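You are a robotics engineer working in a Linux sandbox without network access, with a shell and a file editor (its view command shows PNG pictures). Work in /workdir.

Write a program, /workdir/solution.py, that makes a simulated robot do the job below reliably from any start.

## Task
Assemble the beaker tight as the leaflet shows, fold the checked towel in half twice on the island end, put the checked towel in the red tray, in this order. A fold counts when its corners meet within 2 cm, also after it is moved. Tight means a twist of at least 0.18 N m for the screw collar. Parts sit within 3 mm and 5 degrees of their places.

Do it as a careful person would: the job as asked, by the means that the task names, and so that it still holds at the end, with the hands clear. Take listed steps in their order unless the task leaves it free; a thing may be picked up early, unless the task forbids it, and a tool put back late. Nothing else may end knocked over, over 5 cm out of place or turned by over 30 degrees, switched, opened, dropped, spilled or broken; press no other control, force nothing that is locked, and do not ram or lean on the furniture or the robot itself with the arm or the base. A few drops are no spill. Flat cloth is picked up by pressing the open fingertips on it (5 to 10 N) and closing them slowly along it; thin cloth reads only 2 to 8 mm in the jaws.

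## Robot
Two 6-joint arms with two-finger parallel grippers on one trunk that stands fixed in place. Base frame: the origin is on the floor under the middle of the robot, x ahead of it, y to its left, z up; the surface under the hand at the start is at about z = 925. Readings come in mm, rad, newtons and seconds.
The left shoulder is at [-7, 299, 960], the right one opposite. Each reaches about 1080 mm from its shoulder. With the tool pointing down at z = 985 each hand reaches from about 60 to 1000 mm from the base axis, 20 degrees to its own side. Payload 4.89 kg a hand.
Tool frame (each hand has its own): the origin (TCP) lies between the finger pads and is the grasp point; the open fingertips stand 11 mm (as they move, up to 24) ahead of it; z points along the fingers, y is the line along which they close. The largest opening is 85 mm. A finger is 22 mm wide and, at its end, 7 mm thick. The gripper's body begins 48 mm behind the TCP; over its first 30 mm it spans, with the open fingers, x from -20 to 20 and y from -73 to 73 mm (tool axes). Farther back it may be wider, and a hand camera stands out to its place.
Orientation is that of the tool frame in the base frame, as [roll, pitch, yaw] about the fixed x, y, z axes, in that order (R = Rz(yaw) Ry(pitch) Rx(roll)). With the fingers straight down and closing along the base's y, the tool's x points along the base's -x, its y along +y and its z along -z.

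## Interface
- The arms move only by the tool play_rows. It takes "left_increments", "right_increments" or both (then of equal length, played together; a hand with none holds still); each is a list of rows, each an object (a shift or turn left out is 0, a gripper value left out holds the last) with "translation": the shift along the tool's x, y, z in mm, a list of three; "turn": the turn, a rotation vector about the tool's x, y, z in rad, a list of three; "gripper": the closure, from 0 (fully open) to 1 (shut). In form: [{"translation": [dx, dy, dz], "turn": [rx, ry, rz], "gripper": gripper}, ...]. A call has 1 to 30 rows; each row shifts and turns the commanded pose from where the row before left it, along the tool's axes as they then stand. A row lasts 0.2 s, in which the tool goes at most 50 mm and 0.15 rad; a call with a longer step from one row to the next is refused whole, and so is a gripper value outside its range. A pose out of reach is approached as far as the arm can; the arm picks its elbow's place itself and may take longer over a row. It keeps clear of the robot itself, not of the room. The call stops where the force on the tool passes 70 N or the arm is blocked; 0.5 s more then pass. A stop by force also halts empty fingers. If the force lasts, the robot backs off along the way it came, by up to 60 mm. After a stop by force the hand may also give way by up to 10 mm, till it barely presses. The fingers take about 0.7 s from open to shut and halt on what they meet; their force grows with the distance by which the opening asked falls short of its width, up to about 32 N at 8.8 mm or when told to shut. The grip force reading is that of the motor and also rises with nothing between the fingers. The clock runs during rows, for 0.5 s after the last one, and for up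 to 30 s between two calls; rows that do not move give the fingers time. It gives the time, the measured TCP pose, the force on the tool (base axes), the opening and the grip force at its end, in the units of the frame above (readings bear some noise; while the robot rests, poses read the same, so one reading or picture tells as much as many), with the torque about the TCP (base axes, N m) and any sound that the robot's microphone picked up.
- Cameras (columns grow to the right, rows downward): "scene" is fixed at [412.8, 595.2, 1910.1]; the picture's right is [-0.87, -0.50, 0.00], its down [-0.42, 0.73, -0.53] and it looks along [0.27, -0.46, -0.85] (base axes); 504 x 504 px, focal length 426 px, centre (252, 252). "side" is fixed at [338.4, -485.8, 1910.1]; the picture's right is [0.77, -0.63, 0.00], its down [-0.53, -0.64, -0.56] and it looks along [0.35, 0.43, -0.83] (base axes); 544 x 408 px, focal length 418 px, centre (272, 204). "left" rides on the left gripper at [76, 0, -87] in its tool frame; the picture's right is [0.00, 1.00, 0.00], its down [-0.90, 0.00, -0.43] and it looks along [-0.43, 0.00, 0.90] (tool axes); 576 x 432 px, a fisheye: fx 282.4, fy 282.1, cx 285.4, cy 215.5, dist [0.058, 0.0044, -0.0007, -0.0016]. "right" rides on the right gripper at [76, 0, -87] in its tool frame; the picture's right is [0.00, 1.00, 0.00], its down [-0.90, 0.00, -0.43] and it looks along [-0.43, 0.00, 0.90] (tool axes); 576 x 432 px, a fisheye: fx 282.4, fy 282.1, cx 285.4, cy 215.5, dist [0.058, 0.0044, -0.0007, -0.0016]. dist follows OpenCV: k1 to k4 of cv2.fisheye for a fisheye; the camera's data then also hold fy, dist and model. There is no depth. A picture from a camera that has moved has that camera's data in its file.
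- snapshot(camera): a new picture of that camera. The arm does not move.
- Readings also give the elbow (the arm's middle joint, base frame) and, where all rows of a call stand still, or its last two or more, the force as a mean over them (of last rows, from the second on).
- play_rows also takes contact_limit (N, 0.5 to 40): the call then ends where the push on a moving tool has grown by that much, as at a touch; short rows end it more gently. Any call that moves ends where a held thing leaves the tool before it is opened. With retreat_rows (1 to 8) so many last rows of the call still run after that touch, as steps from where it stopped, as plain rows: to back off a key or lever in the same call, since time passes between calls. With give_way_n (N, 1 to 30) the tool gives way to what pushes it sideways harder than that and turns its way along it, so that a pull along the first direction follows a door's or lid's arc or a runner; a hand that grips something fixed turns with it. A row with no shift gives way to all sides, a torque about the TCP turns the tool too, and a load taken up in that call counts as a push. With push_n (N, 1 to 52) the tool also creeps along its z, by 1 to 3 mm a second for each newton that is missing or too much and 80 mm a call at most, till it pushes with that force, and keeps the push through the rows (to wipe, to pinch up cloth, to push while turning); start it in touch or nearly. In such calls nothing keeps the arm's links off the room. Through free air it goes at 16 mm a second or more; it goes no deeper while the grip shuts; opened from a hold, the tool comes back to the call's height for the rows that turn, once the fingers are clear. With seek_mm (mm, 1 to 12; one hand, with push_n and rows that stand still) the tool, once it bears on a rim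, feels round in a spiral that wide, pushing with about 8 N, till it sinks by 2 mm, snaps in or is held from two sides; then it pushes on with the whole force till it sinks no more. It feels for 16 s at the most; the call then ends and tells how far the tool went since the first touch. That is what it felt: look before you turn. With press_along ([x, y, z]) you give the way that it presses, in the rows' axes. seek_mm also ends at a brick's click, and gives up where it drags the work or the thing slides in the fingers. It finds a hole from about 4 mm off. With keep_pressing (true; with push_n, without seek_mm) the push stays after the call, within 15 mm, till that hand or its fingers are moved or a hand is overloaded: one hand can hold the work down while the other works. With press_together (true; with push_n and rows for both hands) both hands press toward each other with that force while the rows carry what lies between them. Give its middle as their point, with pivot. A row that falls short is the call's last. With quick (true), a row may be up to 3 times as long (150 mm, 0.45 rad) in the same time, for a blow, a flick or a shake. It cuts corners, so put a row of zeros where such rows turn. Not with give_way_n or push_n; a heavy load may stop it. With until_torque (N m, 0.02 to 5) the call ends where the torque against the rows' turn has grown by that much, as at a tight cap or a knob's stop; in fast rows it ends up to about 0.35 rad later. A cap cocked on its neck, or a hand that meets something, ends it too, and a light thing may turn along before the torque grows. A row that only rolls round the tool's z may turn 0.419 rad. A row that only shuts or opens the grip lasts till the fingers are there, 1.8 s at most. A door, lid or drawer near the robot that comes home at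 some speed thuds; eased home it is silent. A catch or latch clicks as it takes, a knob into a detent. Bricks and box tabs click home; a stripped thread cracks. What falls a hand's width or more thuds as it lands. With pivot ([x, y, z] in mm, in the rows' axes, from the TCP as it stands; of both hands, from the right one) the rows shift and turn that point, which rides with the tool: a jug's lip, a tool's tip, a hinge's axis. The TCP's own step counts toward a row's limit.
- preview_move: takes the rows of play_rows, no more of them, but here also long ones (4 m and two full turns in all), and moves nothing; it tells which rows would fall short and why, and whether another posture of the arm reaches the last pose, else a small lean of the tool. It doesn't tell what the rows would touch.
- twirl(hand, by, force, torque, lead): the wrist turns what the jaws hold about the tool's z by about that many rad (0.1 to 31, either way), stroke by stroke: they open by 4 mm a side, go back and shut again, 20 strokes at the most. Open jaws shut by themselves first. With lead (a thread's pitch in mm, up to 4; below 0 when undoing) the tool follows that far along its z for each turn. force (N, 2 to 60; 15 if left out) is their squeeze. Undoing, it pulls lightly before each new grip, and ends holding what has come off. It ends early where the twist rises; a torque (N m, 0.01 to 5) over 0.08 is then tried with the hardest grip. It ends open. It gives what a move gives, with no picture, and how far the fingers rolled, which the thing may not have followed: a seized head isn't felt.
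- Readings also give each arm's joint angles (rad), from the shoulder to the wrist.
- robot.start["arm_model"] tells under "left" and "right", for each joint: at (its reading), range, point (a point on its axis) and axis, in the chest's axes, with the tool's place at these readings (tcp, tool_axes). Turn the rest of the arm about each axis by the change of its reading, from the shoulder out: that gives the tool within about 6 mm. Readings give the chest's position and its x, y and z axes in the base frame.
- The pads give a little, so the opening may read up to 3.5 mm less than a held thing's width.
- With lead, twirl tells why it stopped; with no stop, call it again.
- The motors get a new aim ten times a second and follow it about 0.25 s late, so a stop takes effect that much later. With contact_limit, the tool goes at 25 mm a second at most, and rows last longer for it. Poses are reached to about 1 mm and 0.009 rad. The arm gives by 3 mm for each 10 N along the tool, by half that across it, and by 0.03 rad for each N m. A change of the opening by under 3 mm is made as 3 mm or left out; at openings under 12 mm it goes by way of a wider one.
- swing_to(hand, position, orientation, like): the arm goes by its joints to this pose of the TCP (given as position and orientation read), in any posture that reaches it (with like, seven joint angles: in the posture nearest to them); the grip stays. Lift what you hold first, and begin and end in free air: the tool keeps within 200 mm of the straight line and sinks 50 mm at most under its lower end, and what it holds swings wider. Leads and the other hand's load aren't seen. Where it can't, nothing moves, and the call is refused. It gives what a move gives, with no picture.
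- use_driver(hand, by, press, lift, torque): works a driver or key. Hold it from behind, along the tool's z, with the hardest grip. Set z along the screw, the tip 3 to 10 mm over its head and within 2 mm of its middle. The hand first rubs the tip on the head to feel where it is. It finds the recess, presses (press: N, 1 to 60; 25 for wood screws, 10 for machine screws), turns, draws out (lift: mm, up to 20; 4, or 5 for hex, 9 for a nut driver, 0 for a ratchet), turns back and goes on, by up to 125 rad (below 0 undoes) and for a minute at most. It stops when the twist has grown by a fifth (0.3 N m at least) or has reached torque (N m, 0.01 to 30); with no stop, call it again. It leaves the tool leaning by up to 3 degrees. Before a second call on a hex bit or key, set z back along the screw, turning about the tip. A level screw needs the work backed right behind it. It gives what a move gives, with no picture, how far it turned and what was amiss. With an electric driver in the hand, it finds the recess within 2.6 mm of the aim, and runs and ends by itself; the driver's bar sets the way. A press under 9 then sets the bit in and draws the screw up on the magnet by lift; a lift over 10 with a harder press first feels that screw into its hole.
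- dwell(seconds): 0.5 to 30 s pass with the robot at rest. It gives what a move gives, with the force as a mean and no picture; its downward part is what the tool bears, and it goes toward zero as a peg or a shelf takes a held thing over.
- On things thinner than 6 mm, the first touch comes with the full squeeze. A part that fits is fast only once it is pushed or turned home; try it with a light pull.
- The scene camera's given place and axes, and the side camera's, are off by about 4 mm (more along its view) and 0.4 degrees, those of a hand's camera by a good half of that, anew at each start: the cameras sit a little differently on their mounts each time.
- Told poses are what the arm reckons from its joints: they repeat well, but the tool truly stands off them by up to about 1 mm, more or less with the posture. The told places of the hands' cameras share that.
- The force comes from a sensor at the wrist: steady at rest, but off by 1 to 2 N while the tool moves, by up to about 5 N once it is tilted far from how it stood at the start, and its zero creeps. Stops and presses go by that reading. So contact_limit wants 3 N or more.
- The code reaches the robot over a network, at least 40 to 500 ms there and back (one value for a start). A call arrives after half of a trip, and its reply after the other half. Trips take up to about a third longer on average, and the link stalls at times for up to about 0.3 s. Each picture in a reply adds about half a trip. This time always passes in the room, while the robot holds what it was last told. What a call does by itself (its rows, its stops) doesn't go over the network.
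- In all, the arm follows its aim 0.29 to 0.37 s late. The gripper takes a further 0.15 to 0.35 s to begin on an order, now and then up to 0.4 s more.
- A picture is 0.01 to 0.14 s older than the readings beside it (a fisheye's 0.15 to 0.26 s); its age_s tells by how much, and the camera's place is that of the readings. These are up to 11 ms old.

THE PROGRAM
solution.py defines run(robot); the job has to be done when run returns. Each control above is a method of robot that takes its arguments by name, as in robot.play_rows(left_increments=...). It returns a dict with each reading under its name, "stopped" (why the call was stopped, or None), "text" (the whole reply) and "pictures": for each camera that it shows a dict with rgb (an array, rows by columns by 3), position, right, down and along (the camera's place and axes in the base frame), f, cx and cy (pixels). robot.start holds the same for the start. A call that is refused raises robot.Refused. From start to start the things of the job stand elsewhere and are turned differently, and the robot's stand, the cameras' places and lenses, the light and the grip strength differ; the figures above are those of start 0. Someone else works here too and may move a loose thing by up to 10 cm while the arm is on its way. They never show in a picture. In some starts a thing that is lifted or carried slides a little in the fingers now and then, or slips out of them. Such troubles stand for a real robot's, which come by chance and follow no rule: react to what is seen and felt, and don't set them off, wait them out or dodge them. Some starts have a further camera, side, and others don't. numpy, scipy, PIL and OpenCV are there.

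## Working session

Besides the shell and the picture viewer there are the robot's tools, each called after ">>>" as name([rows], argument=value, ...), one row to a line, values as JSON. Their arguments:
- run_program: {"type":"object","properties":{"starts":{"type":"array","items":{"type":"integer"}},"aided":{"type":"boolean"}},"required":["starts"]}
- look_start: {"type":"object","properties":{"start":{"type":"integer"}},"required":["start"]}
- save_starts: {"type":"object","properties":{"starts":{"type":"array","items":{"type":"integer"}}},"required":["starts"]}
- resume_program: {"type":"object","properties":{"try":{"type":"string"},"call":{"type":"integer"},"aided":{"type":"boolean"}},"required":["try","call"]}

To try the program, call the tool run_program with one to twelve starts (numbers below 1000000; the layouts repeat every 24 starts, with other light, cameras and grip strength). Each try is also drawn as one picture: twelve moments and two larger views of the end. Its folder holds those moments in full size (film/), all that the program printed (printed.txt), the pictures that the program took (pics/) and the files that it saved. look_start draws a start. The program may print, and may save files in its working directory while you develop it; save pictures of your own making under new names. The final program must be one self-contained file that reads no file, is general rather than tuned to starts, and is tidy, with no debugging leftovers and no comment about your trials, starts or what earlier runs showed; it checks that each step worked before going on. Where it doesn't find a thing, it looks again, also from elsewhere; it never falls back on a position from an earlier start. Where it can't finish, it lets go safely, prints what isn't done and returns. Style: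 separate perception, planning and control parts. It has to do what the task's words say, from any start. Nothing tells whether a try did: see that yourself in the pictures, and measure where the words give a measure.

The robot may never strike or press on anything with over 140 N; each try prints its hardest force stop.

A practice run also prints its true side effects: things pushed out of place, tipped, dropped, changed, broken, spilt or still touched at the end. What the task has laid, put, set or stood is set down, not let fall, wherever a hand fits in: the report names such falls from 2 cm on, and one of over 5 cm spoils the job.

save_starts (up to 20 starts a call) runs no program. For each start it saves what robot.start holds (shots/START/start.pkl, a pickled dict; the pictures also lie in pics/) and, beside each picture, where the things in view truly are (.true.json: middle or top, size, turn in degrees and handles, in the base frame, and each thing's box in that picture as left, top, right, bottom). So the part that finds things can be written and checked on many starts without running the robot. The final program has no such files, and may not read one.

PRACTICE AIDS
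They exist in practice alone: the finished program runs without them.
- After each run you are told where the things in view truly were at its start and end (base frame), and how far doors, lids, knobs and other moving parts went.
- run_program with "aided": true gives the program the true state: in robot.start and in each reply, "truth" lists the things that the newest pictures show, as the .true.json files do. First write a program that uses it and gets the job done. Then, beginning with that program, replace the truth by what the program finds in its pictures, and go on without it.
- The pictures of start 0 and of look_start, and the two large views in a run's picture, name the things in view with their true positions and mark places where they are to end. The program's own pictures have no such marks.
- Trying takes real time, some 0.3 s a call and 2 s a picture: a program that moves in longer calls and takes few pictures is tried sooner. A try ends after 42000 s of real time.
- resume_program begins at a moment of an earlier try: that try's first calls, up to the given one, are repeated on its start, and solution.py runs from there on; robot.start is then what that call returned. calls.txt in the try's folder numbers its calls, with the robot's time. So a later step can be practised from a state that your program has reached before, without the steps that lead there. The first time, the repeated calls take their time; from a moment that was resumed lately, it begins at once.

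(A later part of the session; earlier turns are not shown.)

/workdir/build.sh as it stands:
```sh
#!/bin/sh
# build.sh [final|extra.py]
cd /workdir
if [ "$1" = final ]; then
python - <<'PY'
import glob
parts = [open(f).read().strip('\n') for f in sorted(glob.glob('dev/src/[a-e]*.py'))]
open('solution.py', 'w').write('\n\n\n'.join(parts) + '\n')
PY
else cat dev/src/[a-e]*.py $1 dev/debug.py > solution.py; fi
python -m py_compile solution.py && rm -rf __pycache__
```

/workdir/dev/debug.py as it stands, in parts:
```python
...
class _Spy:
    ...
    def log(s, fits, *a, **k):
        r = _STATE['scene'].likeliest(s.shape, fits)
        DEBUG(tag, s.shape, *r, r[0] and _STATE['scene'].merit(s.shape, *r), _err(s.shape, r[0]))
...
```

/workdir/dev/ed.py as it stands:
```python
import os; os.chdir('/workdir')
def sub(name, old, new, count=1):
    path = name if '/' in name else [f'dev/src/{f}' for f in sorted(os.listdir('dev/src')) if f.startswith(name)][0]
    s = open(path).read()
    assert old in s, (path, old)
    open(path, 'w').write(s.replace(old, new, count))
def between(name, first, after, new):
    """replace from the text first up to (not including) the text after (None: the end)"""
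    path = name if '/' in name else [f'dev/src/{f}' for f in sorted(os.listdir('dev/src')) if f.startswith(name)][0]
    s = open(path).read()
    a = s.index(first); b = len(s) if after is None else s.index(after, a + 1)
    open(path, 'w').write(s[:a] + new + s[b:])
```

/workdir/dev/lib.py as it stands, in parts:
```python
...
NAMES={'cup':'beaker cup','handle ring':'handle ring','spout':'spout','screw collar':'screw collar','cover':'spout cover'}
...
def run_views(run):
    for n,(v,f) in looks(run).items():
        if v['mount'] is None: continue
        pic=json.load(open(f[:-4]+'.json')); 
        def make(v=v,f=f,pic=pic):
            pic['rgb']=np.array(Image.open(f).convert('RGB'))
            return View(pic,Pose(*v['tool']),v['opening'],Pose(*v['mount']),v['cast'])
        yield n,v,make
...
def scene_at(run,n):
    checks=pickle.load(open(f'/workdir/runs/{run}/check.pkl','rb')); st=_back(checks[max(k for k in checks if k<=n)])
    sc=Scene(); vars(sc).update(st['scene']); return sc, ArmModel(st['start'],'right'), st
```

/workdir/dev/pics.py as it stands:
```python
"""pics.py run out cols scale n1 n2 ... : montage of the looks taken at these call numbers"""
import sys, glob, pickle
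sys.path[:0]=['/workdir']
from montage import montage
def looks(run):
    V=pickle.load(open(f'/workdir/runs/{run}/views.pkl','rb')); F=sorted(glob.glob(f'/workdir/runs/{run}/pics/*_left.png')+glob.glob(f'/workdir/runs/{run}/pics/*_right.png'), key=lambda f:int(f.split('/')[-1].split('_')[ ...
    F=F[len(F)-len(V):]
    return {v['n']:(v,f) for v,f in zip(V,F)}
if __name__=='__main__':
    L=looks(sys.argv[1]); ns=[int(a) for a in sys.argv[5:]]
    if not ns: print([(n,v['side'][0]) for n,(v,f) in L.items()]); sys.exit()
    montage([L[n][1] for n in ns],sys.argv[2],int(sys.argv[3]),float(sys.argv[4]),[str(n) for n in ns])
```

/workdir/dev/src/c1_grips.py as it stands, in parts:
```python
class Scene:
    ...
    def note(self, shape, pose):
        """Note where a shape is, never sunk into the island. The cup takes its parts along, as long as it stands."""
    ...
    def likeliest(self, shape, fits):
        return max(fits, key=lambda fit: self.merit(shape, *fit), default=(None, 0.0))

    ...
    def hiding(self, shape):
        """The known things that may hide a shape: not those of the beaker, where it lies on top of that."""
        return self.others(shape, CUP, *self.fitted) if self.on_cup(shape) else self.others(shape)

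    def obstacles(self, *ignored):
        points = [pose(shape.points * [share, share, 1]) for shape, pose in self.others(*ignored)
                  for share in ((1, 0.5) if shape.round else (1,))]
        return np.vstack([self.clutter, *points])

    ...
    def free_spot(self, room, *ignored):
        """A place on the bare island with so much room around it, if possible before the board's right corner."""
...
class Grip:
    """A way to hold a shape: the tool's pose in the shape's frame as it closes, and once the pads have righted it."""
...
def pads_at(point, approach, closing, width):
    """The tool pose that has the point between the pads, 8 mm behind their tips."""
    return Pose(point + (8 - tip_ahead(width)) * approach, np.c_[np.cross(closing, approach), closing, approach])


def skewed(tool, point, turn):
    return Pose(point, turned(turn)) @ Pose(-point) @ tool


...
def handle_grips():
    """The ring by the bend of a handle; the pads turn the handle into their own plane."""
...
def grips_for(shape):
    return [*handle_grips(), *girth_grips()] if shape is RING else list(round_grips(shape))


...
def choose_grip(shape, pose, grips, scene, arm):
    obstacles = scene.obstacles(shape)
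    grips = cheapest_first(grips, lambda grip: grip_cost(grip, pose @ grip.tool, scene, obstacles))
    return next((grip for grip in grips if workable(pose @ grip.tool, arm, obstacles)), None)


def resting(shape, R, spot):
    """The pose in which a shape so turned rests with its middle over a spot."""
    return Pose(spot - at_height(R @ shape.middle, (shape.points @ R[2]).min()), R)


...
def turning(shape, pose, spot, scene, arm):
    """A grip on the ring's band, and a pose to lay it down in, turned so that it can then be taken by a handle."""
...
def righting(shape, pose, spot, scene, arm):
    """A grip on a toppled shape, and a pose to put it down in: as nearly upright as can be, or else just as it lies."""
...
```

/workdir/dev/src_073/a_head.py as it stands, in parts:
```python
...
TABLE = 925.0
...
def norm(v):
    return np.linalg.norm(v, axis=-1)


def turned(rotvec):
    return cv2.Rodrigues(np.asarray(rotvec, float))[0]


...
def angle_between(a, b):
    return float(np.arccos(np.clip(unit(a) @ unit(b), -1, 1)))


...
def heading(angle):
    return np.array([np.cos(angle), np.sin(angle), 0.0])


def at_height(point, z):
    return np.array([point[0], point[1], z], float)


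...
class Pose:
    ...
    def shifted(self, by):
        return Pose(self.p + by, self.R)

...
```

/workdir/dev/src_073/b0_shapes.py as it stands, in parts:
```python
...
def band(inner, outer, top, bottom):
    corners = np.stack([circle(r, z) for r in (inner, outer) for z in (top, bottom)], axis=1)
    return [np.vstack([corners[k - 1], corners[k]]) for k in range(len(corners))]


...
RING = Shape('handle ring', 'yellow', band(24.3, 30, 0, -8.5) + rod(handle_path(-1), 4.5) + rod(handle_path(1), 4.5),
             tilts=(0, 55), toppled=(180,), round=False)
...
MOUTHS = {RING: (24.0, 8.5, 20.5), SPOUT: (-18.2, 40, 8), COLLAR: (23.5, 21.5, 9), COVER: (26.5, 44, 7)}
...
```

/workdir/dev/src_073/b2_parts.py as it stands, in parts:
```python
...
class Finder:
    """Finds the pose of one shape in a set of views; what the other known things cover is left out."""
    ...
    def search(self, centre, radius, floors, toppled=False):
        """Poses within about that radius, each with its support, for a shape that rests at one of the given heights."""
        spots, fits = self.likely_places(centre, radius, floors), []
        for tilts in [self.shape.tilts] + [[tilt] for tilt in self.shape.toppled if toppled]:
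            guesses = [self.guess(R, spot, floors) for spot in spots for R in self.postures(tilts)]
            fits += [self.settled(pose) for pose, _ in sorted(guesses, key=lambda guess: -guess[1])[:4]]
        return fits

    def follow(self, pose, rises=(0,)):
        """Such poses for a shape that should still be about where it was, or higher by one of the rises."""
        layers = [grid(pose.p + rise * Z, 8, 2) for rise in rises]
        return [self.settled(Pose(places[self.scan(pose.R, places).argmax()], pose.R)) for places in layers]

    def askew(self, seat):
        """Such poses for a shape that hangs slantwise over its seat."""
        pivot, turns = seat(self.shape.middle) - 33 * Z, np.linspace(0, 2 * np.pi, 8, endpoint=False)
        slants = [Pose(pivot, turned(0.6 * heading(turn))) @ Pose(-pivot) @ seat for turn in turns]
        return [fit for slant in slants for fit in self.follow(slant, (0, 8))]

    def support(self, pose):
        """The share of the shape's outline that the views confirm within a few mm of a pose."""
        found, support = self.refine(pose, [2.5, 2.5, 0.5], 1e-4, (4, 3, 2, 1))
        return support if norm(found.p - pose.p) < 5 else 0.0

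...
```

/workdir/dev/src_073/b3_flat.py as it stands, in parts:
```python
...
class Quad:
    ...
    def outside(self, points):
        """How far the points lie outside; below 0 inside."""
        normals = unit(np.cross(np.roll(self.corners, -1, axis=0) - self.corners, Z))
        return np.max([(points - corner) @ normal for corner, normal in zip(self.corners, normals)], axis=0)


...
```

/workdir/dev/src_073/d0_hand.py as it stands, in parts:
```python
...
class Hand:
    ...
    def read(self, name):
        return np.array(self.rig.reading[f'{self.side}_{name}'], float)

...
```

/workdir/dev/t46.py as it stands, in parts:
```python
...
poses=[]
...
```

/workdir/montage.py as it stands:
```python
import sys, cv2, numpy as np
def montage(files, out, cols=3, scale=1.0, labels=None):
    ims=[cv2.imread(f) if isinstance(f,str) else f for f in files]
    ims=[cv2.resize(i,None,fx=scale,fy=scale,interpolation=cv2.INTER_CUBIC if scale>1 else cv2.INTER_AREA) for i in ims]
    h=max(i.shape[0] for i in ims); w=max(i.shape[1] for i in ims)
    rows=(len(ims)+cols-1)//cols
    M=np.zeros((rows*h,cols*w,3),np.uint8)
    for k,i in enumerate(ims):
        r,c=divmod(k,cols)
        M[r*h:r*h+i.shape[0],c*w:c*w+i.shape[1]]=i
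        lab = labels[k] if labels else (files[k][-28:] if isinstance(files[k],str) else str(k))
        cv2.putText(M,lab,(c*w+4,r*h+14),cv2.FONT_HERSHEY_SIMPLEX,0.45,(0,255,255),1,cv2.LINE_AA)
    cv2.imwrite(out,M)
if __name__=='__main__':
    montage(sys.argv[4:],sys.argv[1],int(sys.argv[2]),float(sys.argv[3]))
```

View /workdir/v/a.png

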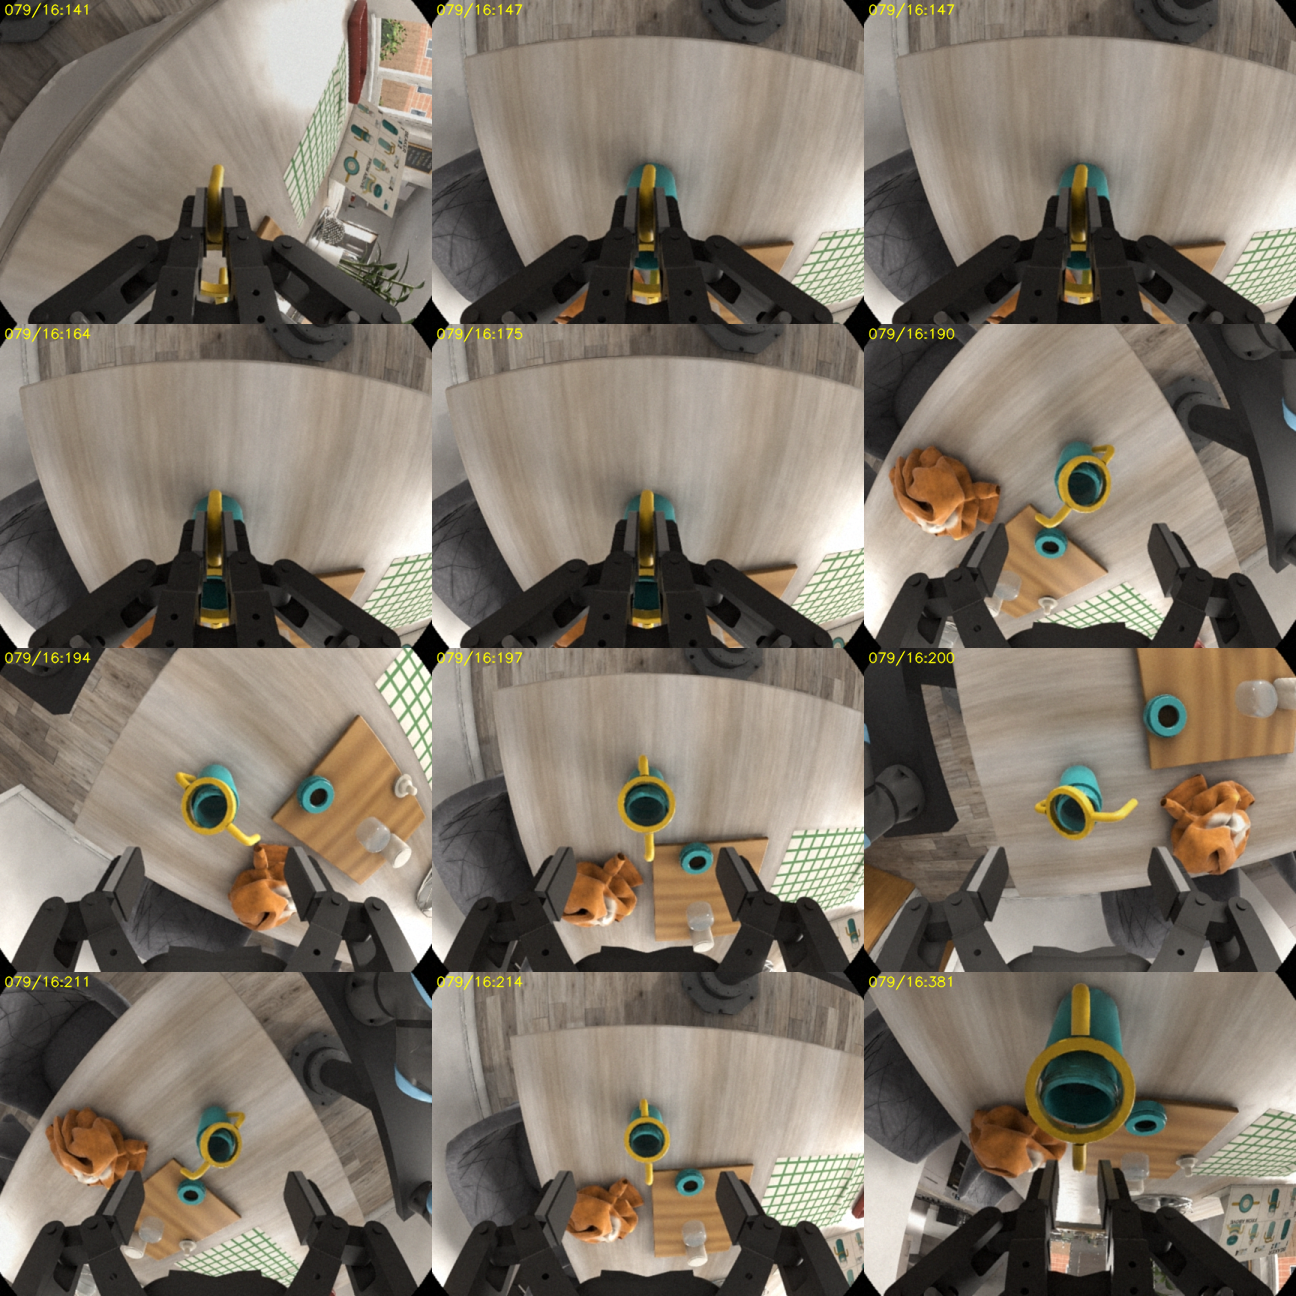

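```bash
cd /workdir && python - <<'E'
import glob,re
for d in sorted(glob.glob('runs/07[129]_start*')+glob.glob('runs/06[4-9]_start*')):
    try: L=open(d+'/log.txt').read().splitlines()
    except: continue
    for i,l in enumerate(L):
        if 'take handle ring' in l:
            seg=[]
            for m in L[i+1:]:
                if 'take ' in m or 'CHECK' in m or 'TROUBLE' in m or 'put down' in m: end=m[12:40]; break
                seg.append(m)
            held=[float(m.split()[5]) for m in seg if ' held handle' in m]
            low=[m.split()[-1] for m in seg if 'lowered' in m]
            err=[re.search(r'err (\[.*\])',m).group(1) for m in seg if ' held handle' in m and 'err' in m]
            if 'put down' not in end and (len(low)!=1 or min(held or [0])<0.45): print(d[5:],l.split()[6],l.split()[8],held[:2],low,err[1:2],end)
            elif 'put down' not in end: print('.',end='')
E
sed -n '/^def align/,/^def calibrate/p' dev/src/b1_view.py
```

```text
..064_start26 8.80 6.72 [0.62, 0.62] ['19.91', '-1.66'] ['[ 0.6 -0.2 -1.4]'] == CHECK fit handle ring
064_start27 60.00 16.10 [0.75, 0.68] ['19.75', '-1.72'] ['[ 0.2  0.2 -1.6]'] == CHECK fit handle ring
064_start29 9.20 21.70 [0.14, 0.17] ['12.60', '9.15', '8.70', '4.30', '3.72'] ['[ 2.5  1.7 -8.4]'] TROUBLE in fit the handle ri
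064_start29 8.70 58.48 [0.4, 0.36] ['-1.12'] ['[1.2 0.3 0.2]'] == CHECK fit handle ring
064_start31 8.80 53.87 [0.48, 0.5] ['16.76', '-2.18'] ['[ 2.2  0.3 -3.4]'] == CHECK fit handle ring
064_start34 8.80 6.37 [0.58] [] [] TROUBLE in fit the cup keeps
.064_start37 8.80 6.88 [0.63] [] [] TROUBLE in fit the cup keeps
064_start9 8.80 53.01 [0.69, 0.68] ['19.10', '-1.33'] ['[ 0.2 -0.9 -1. ]'] == CHECK fit handle ring
.071_start52 8.80 6.62 [0.37, 0.26] ['0.28'] ['[-0.8 -0.   0.5]'] == CHECK fit handle ring
.......071_start60 9.20 48.00 [0.63, 0.66] ['19.34', '-2.26'] ['[-0.5  0.6 -1.9]'] == CHECK fit handle ring
071_start61 9.00 6.08 [0.68, 0.67] ['20.33', '-1.35'] ['[-0.3  0.7 -1.4]'] == CHECK fit handle ring
071_start72 8.80 6.38 [0.34, 0.22] ['18.65', '-2.96'] ['[ 2.7 -0.1 -3.1]'] == CHECK fit handle ring
..072_start75 60.10 16.39 [0.73, 0.64] ['21.22', '-0.90'] ['[ 0.2 -0.7 -0.5]'] == CHECK fit handle ring
072_start76 8.90 6.62 [0.32, 0.25] ['20.15', '-0.48'] ['[ 0.1  0.2 -0. ]'] == CHECK fit handle ring
.072_start78 8.80 6.83 [0.69, 0.67] ['19.79', '-1.64'] ['[ 0.9  0.7 -2.1]'] == CHECK fit handle ring
..072_start81 9.40 53.35 [0.72, 0.7] ['20.42', '-0.96'] ['[-0.2 -0.2 -0.6]'] == CHECK fit handle ring
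072_start82 8.80 6.73 [0.65] [] [] TROUBLE in fit the cup keeps
.072_start84 8.70 60.16 [0.69] [] [] TROUBLE in fit a move was st
072_start84 9.10 35.90 [0.34, 0.51] ['-0.46'] ['[-0.7 -0.8 -0.3]'] == CHECK fit handle ring
079_start16 8.90 36.25 [] [] [] TROUBLE in put_down a move w
079_start16 9.20 46.79 [0.29, 0.29] ['18.12', '14.18', '10.60', '-1.65'] ['[ 1.6 -4.2 -3.5]'] TROUBLE in fit the handle ri
079_start16 8.90 34.93 [0.6, 0.61] ['20.22', '-1.88'] ['[-0.3 -0.1 -1.4]'] == CHECK fit handle ring
.079_start38 8.80 5.51 [0.64, 0.65] ['19.82', '-1.65'] ['[-0.  -0.3 -1.1]'] == CHECK fit handle ring
..079_start41 8.80 6.30 [0.62, 0.62] ['20.18', '-1.24'] ['[-0.2 -0.6 -1.1]'] == CHECK fit handle ring
..079_start44 8.80 6.42 [0.64, 0.65] ['20.01', '-1.45'] ['[-0.4  0.5 -0.7]'] == CHECK fit handle ring
...def align(edges_of, pose, spread, reaches, pivot=None):
    """Move a pose till the edges that edges_of(pose) lists lie on those of the pictures.

    edges_of gives (view, tint, seen, outline) tuples. spread holds the doubt about the given pose: three shifts
    and three turns along its own axes. Returns the pose and the share of its edges that the pictures confirm.
    """
    start, change, support = pose, np.zeros(6), 0.0
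    pivot = np.zeros(3) if pivot is None else pivot
    for reach in reaches:
        normal, pull, found, count = np.diag(1 / np.square(spread)), -change / np.square(spread), 0.0, 0.0
        for view, tint, seen, edge in edges_of(pose):
            if len(edge.uv) == 0:
                continue
            offset, sure, visible = edge_offsets(view, tint, seen, edge, reach)
            shift = np.stack([np.sum((view.project(edge.points + d) - edge.uv) * edge.outward, axis=1)
                              for d in start.R.T], axis=1)
            slopes = np.c_[shift, np.cross((edge.points - pose(pivot)) @ start.R, shift)]
            weight = sure * visible / (1 + (offset / (0.6 * reach)) ** 2) ** 2 / (0.7 * reach) ** 2
            normal = normal + slopes.T @ (slopes * weight[:, None])
            pull = pull + slopes.T @ (weight * offset)
            found += np.sum(sure * visible * np.exp(-0.5 * (offset / 0.9) ** 2))
            count += visible.sum() + 0.1 * (~visible).sum()
        change = change + np.linalg.solve(normal, pull)
        R = turned(change[3:])
        pose, support = start @ Pose(change[:3] + pivot - R @ pivot, R), found / (count + 5)
    return pose, support


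def calibrate(view):
```

```bash
cd /workdir && python - <<'E'
exec(open('/workdir/dev/ed.py').read())
between('b2','    def askew(self','    def support(self','''    def askew(self, seat):
        """Such poses for a shape that hangs slantwise over its seat."""
        _, depth, entry = MOUTHS[self.shape]
        pivot, turns = seat.p - (depth + 11) * Z, np.linspace(0, 2 * np.pi, 8, endpoint=False)
        slants = [Pose(pivot, turned(0.6 * heading(turn))) @ Pose(-pivot) @ seat for turn in turns]
        return [fit for slant in slants for fit in self.follow(slant, (0, entry))]

''')
between('c1','def handle_grips','def girth_grips','''def handle_grips():
    """The ring by the bend of a handle. The pads may turn it into their plane, if the camera can then see its band."""
    for side in (-1, 1):
        bend = np.array([side * 50, 0, -4.5])
        for closing, pitch, depth in product((Y, -Y), (0, 0.25, 0.5), (17, 12, 7)):
            held = pads_at(bend - depth * Z, turned(side * pitch * Y) @ -Z, closing, 9)
            band_hidden = held.R[0, 0] * side > 0
            cost = 1.5 * pitch + 0.08 * (17 - depth) + 1.5 * band_hidden
            for skew, spare in product((0,) if band_hidden else (0, -0.2, 0.2, -0.4, 0.4), (15, 10)):
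                yield Grip(skewed(held, bend, skew * X), held, 9, 9 + spare + 30 * abs(skew),
                           cost + 2 * abs(skew) + 0.9 * (spare < 15))


''')
E
awk 'length>120' dev/src/*.py
grep -n "askew\|follow cover" runs/071_start60/log.txt | head -12
cat > dev/t48.py <<'E'
exec(open('/workdir/dev/lib.py').read())
def test(run,ns,shape,n0,R0=None):
    sc,arm,st=scene_at(run,n0); V={n:(v,m) for n,v,m in run_views(run)}
    ks=[min(V,key=lambda k:abs(k-n)) for n in ns]; vs=[V[k][1]() for k in ks]; t=V[ks[-1]][0]['truth'][NAMES[shape.name]]
    seat=sc.seat(shape,np.eye(3) if R0 is None else R0); sc.poses[shape]=seat
    f=Finder(shape,vs,sc.hiding(shape)); t0=time.time()
    fits=f.askew(seat); p,s=sc.likeliest(shape,fits)
    print(run,ks,s,p.p,np.degrees(angle_between(p.axis,Z)),'err',p([0,0,-27 if shape is RING else -shape.height/2])-t['centre'],t['tilt'],time.time()-t0)
test('079_start16',(205,208),RING,100); test('079_start16',(289,292),RING,100)
test('079_start16',(205,208),RING,100,turned(0.15*Z)@turned(0.1*Y))
E
python dev/t48.py; python dev/t46.py | tail -9; grep -l askew dev/t4*.py
```

```text
76: 233  426.9   follow cover [ 705.8 -308.5  979.9] tilt 0 0.78 0.78 err [-0.2 -0.5 -1.1] truetilt 0
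98: 320  575.7   follow cover [ 432.3 -378.  1081.3] tilt 0 0.30 0.30 err [6.3 2.  5.3] truetilt 36
101: 336  609.4   follow cover [ 720.9 -171.4  950.7] tilt 97 0.24 0.24 err [ 299.6  229.9 -100.5] truetilt 36
103: 343  624.9   follow cover [681.5   9.8 957.5] tilt 83 0.34 0.34 err [254.9 368.  -99.3] truetilt 36
105: 350  640.1   follow cover [647.   71.1 955.7] tilt 93 0.27 0.27 err [222.2 429.2 -97. ] truetilt 36
108: 366  673.0   follow cover [618.8  15.  923.4] tilt 172 0.22 0.17 err [ 190.5  397.1 -108.8] truetilt 36
110: 372  686.3   follow cover [815.6 -41.9 924.5] tilt 173 0.19 0.19 err [ 392.3  337.7 -107.7] truetilt 36
112: 378  698.7   follow cover [686.7 156.3 951.5] tilt 96 0.26 0.26 err [ 282.5  535.  -100.2] truetilt 36
115: 394  731.3   follow cover [589.1  59.5 950.6] tilt 94 0.29 0.29 err [ 185.1  438.9 -101.9] truetilt 36
117: 400  743.9   follow cover [775.8 130.1 951.9] tilt 91 0.32 0.32 err [ 348.7  488.2 -101.6] truetilt 36
119: 406  754.0   follow cover [713.6 273.1 951.8] tilt 94 0.38 0.38 err [ 286.8  631.1 -100.7] truetilt 36
122: 423  790.4   follow cover [ 638.6 -414.   950.9] tilt 96 0.27 0.27 err [ 234.3  -37.  -100.8] truetilt 36
079_start16 [204, 208] 0.726005785852502 [ 516.12 -426.68 1032.56] 34.945523470305304 err [-0.47 -0.02 -2.58] 35 1.1931593418121338
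079_start16 [288, 292] 0.6719852669512956 [ 516.46 -426.96 1032.91] 36.225528184668335 err [ 0.38 -0.08 -1.87] 35 1.2008171081542969
079_start16 [204, 208] 0.7209469993855327 [ 516.17 -426.68 1032.59] 34.77059268434739 err [-0.49 -0.07 -2.59] 35 1.1852567195892334
100 [ 511.71 -261.92  940.35] tilt 58.3262305559333 axis bearing 15.889078332090769 low 923.2318837569497 0.6438460463906341 True
135 [ 513.56 -263.59  940.39] tilt 58.161180256621265 axis bearing 15.847673660959428 low 923.3602966958252 0.5758068063409261 True
169 [ 513.45 -263.7   940.46] tilt 58.15427405442148 axis bearing 15.758162847930095 low 923.4345336246881 0.6213305856473671 True
1507 [ 514.44 -263.29  940.21] tilt 58.292119902953246 axis bearing 30.440809664613937 low 923.1158296845458 0.6356874215565218 True
1   2.1   1.8   3.0   3.4   2.0   1.9   1.8   1.9   1.7   1.8   1.5   1.5   1.5   1.5   1.6   1.6
0   3.0   3.0   3.0   4.3   2.9   2.0   1.8   1.9   1.7   1.8   1.5   1.5   1.5   1.5   1.6   1.6
-1   3.0   3.0   3.9   -     2.9   2.8   2.7   2.8   2.6   2.7   2.4   2.4   2.4   2.4   2.5   2.8
-2   -     -     3.9   -     -     -     -     -     2.6   2.7   2.4   2.4   2.4   2.4   2.5   -  
-3   -     -     -     -     -     -     -     -     -     -     -     -     -     -     -     -  
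dev/t44.py
dev/t48.py
```

```bash
cd /workdir && python dev/t44.py 2>&1 | tail -12; cat > dev/t49.py <<'E'
exec(open('/workdir/dev/lib.py').read())
from multiprocessing import Pool
def one(run):
    L=open(f'/workdir/runs/{run}/log.txt').read().splitlines()
    n=[int(l[:4]) for l in L if 'CHECK stand_cup_aside' in l][0]
    sc,arm,st=scene_at(run,n)
    if RING not in sc.poses: return run+' no ring'
    p0=sc.poses[RING]; rng=np.random.default_rng(1); out=[]
    fallen=resting(RING,turned(np.radians(58)*X),at_height(p0.p,TABLE))
    for k in range(9):
        if k==0: p=p0
        else:
            spot=at_height(np.r_[rng.uniform(430,900),rng.uniform(-520,-150)],TABLE)
            R=turned(rng.uniform(-np.pi,np.pi)*Z)@fallen.R
            p=resting(RING,R,spot); o=sc.board.outside(p(RING.points))
            if o.min()<0<o.max(): continue
            if o.max()<0: p=p.shifted(12*Z)
            if norm(p(RING.points)[::8,None]-sc.obstacles(RING)[::2]).min()<8: continue
            p=p.shifted(-1.5*Z)
        sc.note(RING,p); p=sc.poses[RING]; spot=sc.free_spot(130,RING)
        g=choose_grip(RING,p,grips_for(RING),sc,arm)
        out.append(('G' if g.width>20 else 'h' if g.held.R[0,0]*np.sign(g.held.p[0])<0 else 'H') if g else 't' if turning(RING,p,spot,sc,arm) else 'r' if righting(RING,p,spot,sc,arm) else f'X{p.p.round()}')
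    return f'{run} tilt {np.degrees(angle_between(p0.axis,Z)):.0f} '+' '.join(out)
runs=[d.split('/')[-1] for d in sorted(glob.glob('/workdir/runs/072_*')+glob.glob('/workdir/runs/079_*'))]
with Pool(4) as P: print('\n'.join(P.map(one,runs)))
E
time OMP_NUM_THREADS=1 python dev/t49.py
```

```text
(310, 313) 0.58 0.5 [-1.23  0.09 -1.13] 37.0 True 0.4
(310, 313) 0.2 0.2 [26.53 -6.11 14.09] 0.0 True 0.4
  grip 37.135618388519624
(316, 320) 0.57 0.49 [-1.5  -0.34 -1.65] 39.0 True 0.3
(316, 320) 0.23 0.23 [ 7.48 -0.57  2.86] 0.0 True 0.3
  grip 39.298118937060764
(np.float64(94.05633073036844), np.float64(40.10704565929378), np.float64(45.83662361057699))
   (np.float64(4.056330730519669), np.float64(51.56620156181355), np.float64(34.377467707982404))
(np.float64(94.05633073036819), np.float64(28.647889756750875), np.float64(57.29577951315615))
   (np.float64(9.785908680870683), np.float64(28.64788975672237), np.float64(51.56620156181353))
(np.float64(94.05633073036819), np.float64(34.377467708016866), np.float64(51.56620156186525))
   (np.float64(9.785908680870683), np.float64(28.64788975672237), np.float64(51.56620156181353))
072_start73 tilt 0 h h t
072_start74 tilt 7 h h h t h t
072_start75 tilt 7 G h H h h
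072_start76 tilt 7 H t
072_start77 tilt 7 G h h h h
072_start78 tilt 6 h h h h h
072_start79 tilt 52 h h h h t h
072_start80 tilt 58 h h h
072_start81 tilt 53 h t
072_start82 tilt 7 h h h h h h
072_start83 tilt 1 h h h h
072_start84 tilt 59 h t t
079_start16 tilt 64 t h h h h h
079_start18 tilt 65 t h t h h h
079_start38 tilt 5 h h
079_start39 tilt 58 t h h
079_start40 tilt 64 t h h h h h
079_start41 tilt 6 h h h
079_start42 tilt 65 t h t h h h
079_start43 tilt 7 h h
079_start44 tilt 7 h h
079_start45 tilt 6 h h
079_start46 tilt 1 h h t h h h
079_start47 tilt 8 h h h h h
real	0m12.917s
user	0m23.017s
sys	0m0.705s
```

```bash
cd /workdir && ./build.sh
```

```text
(no output)
```

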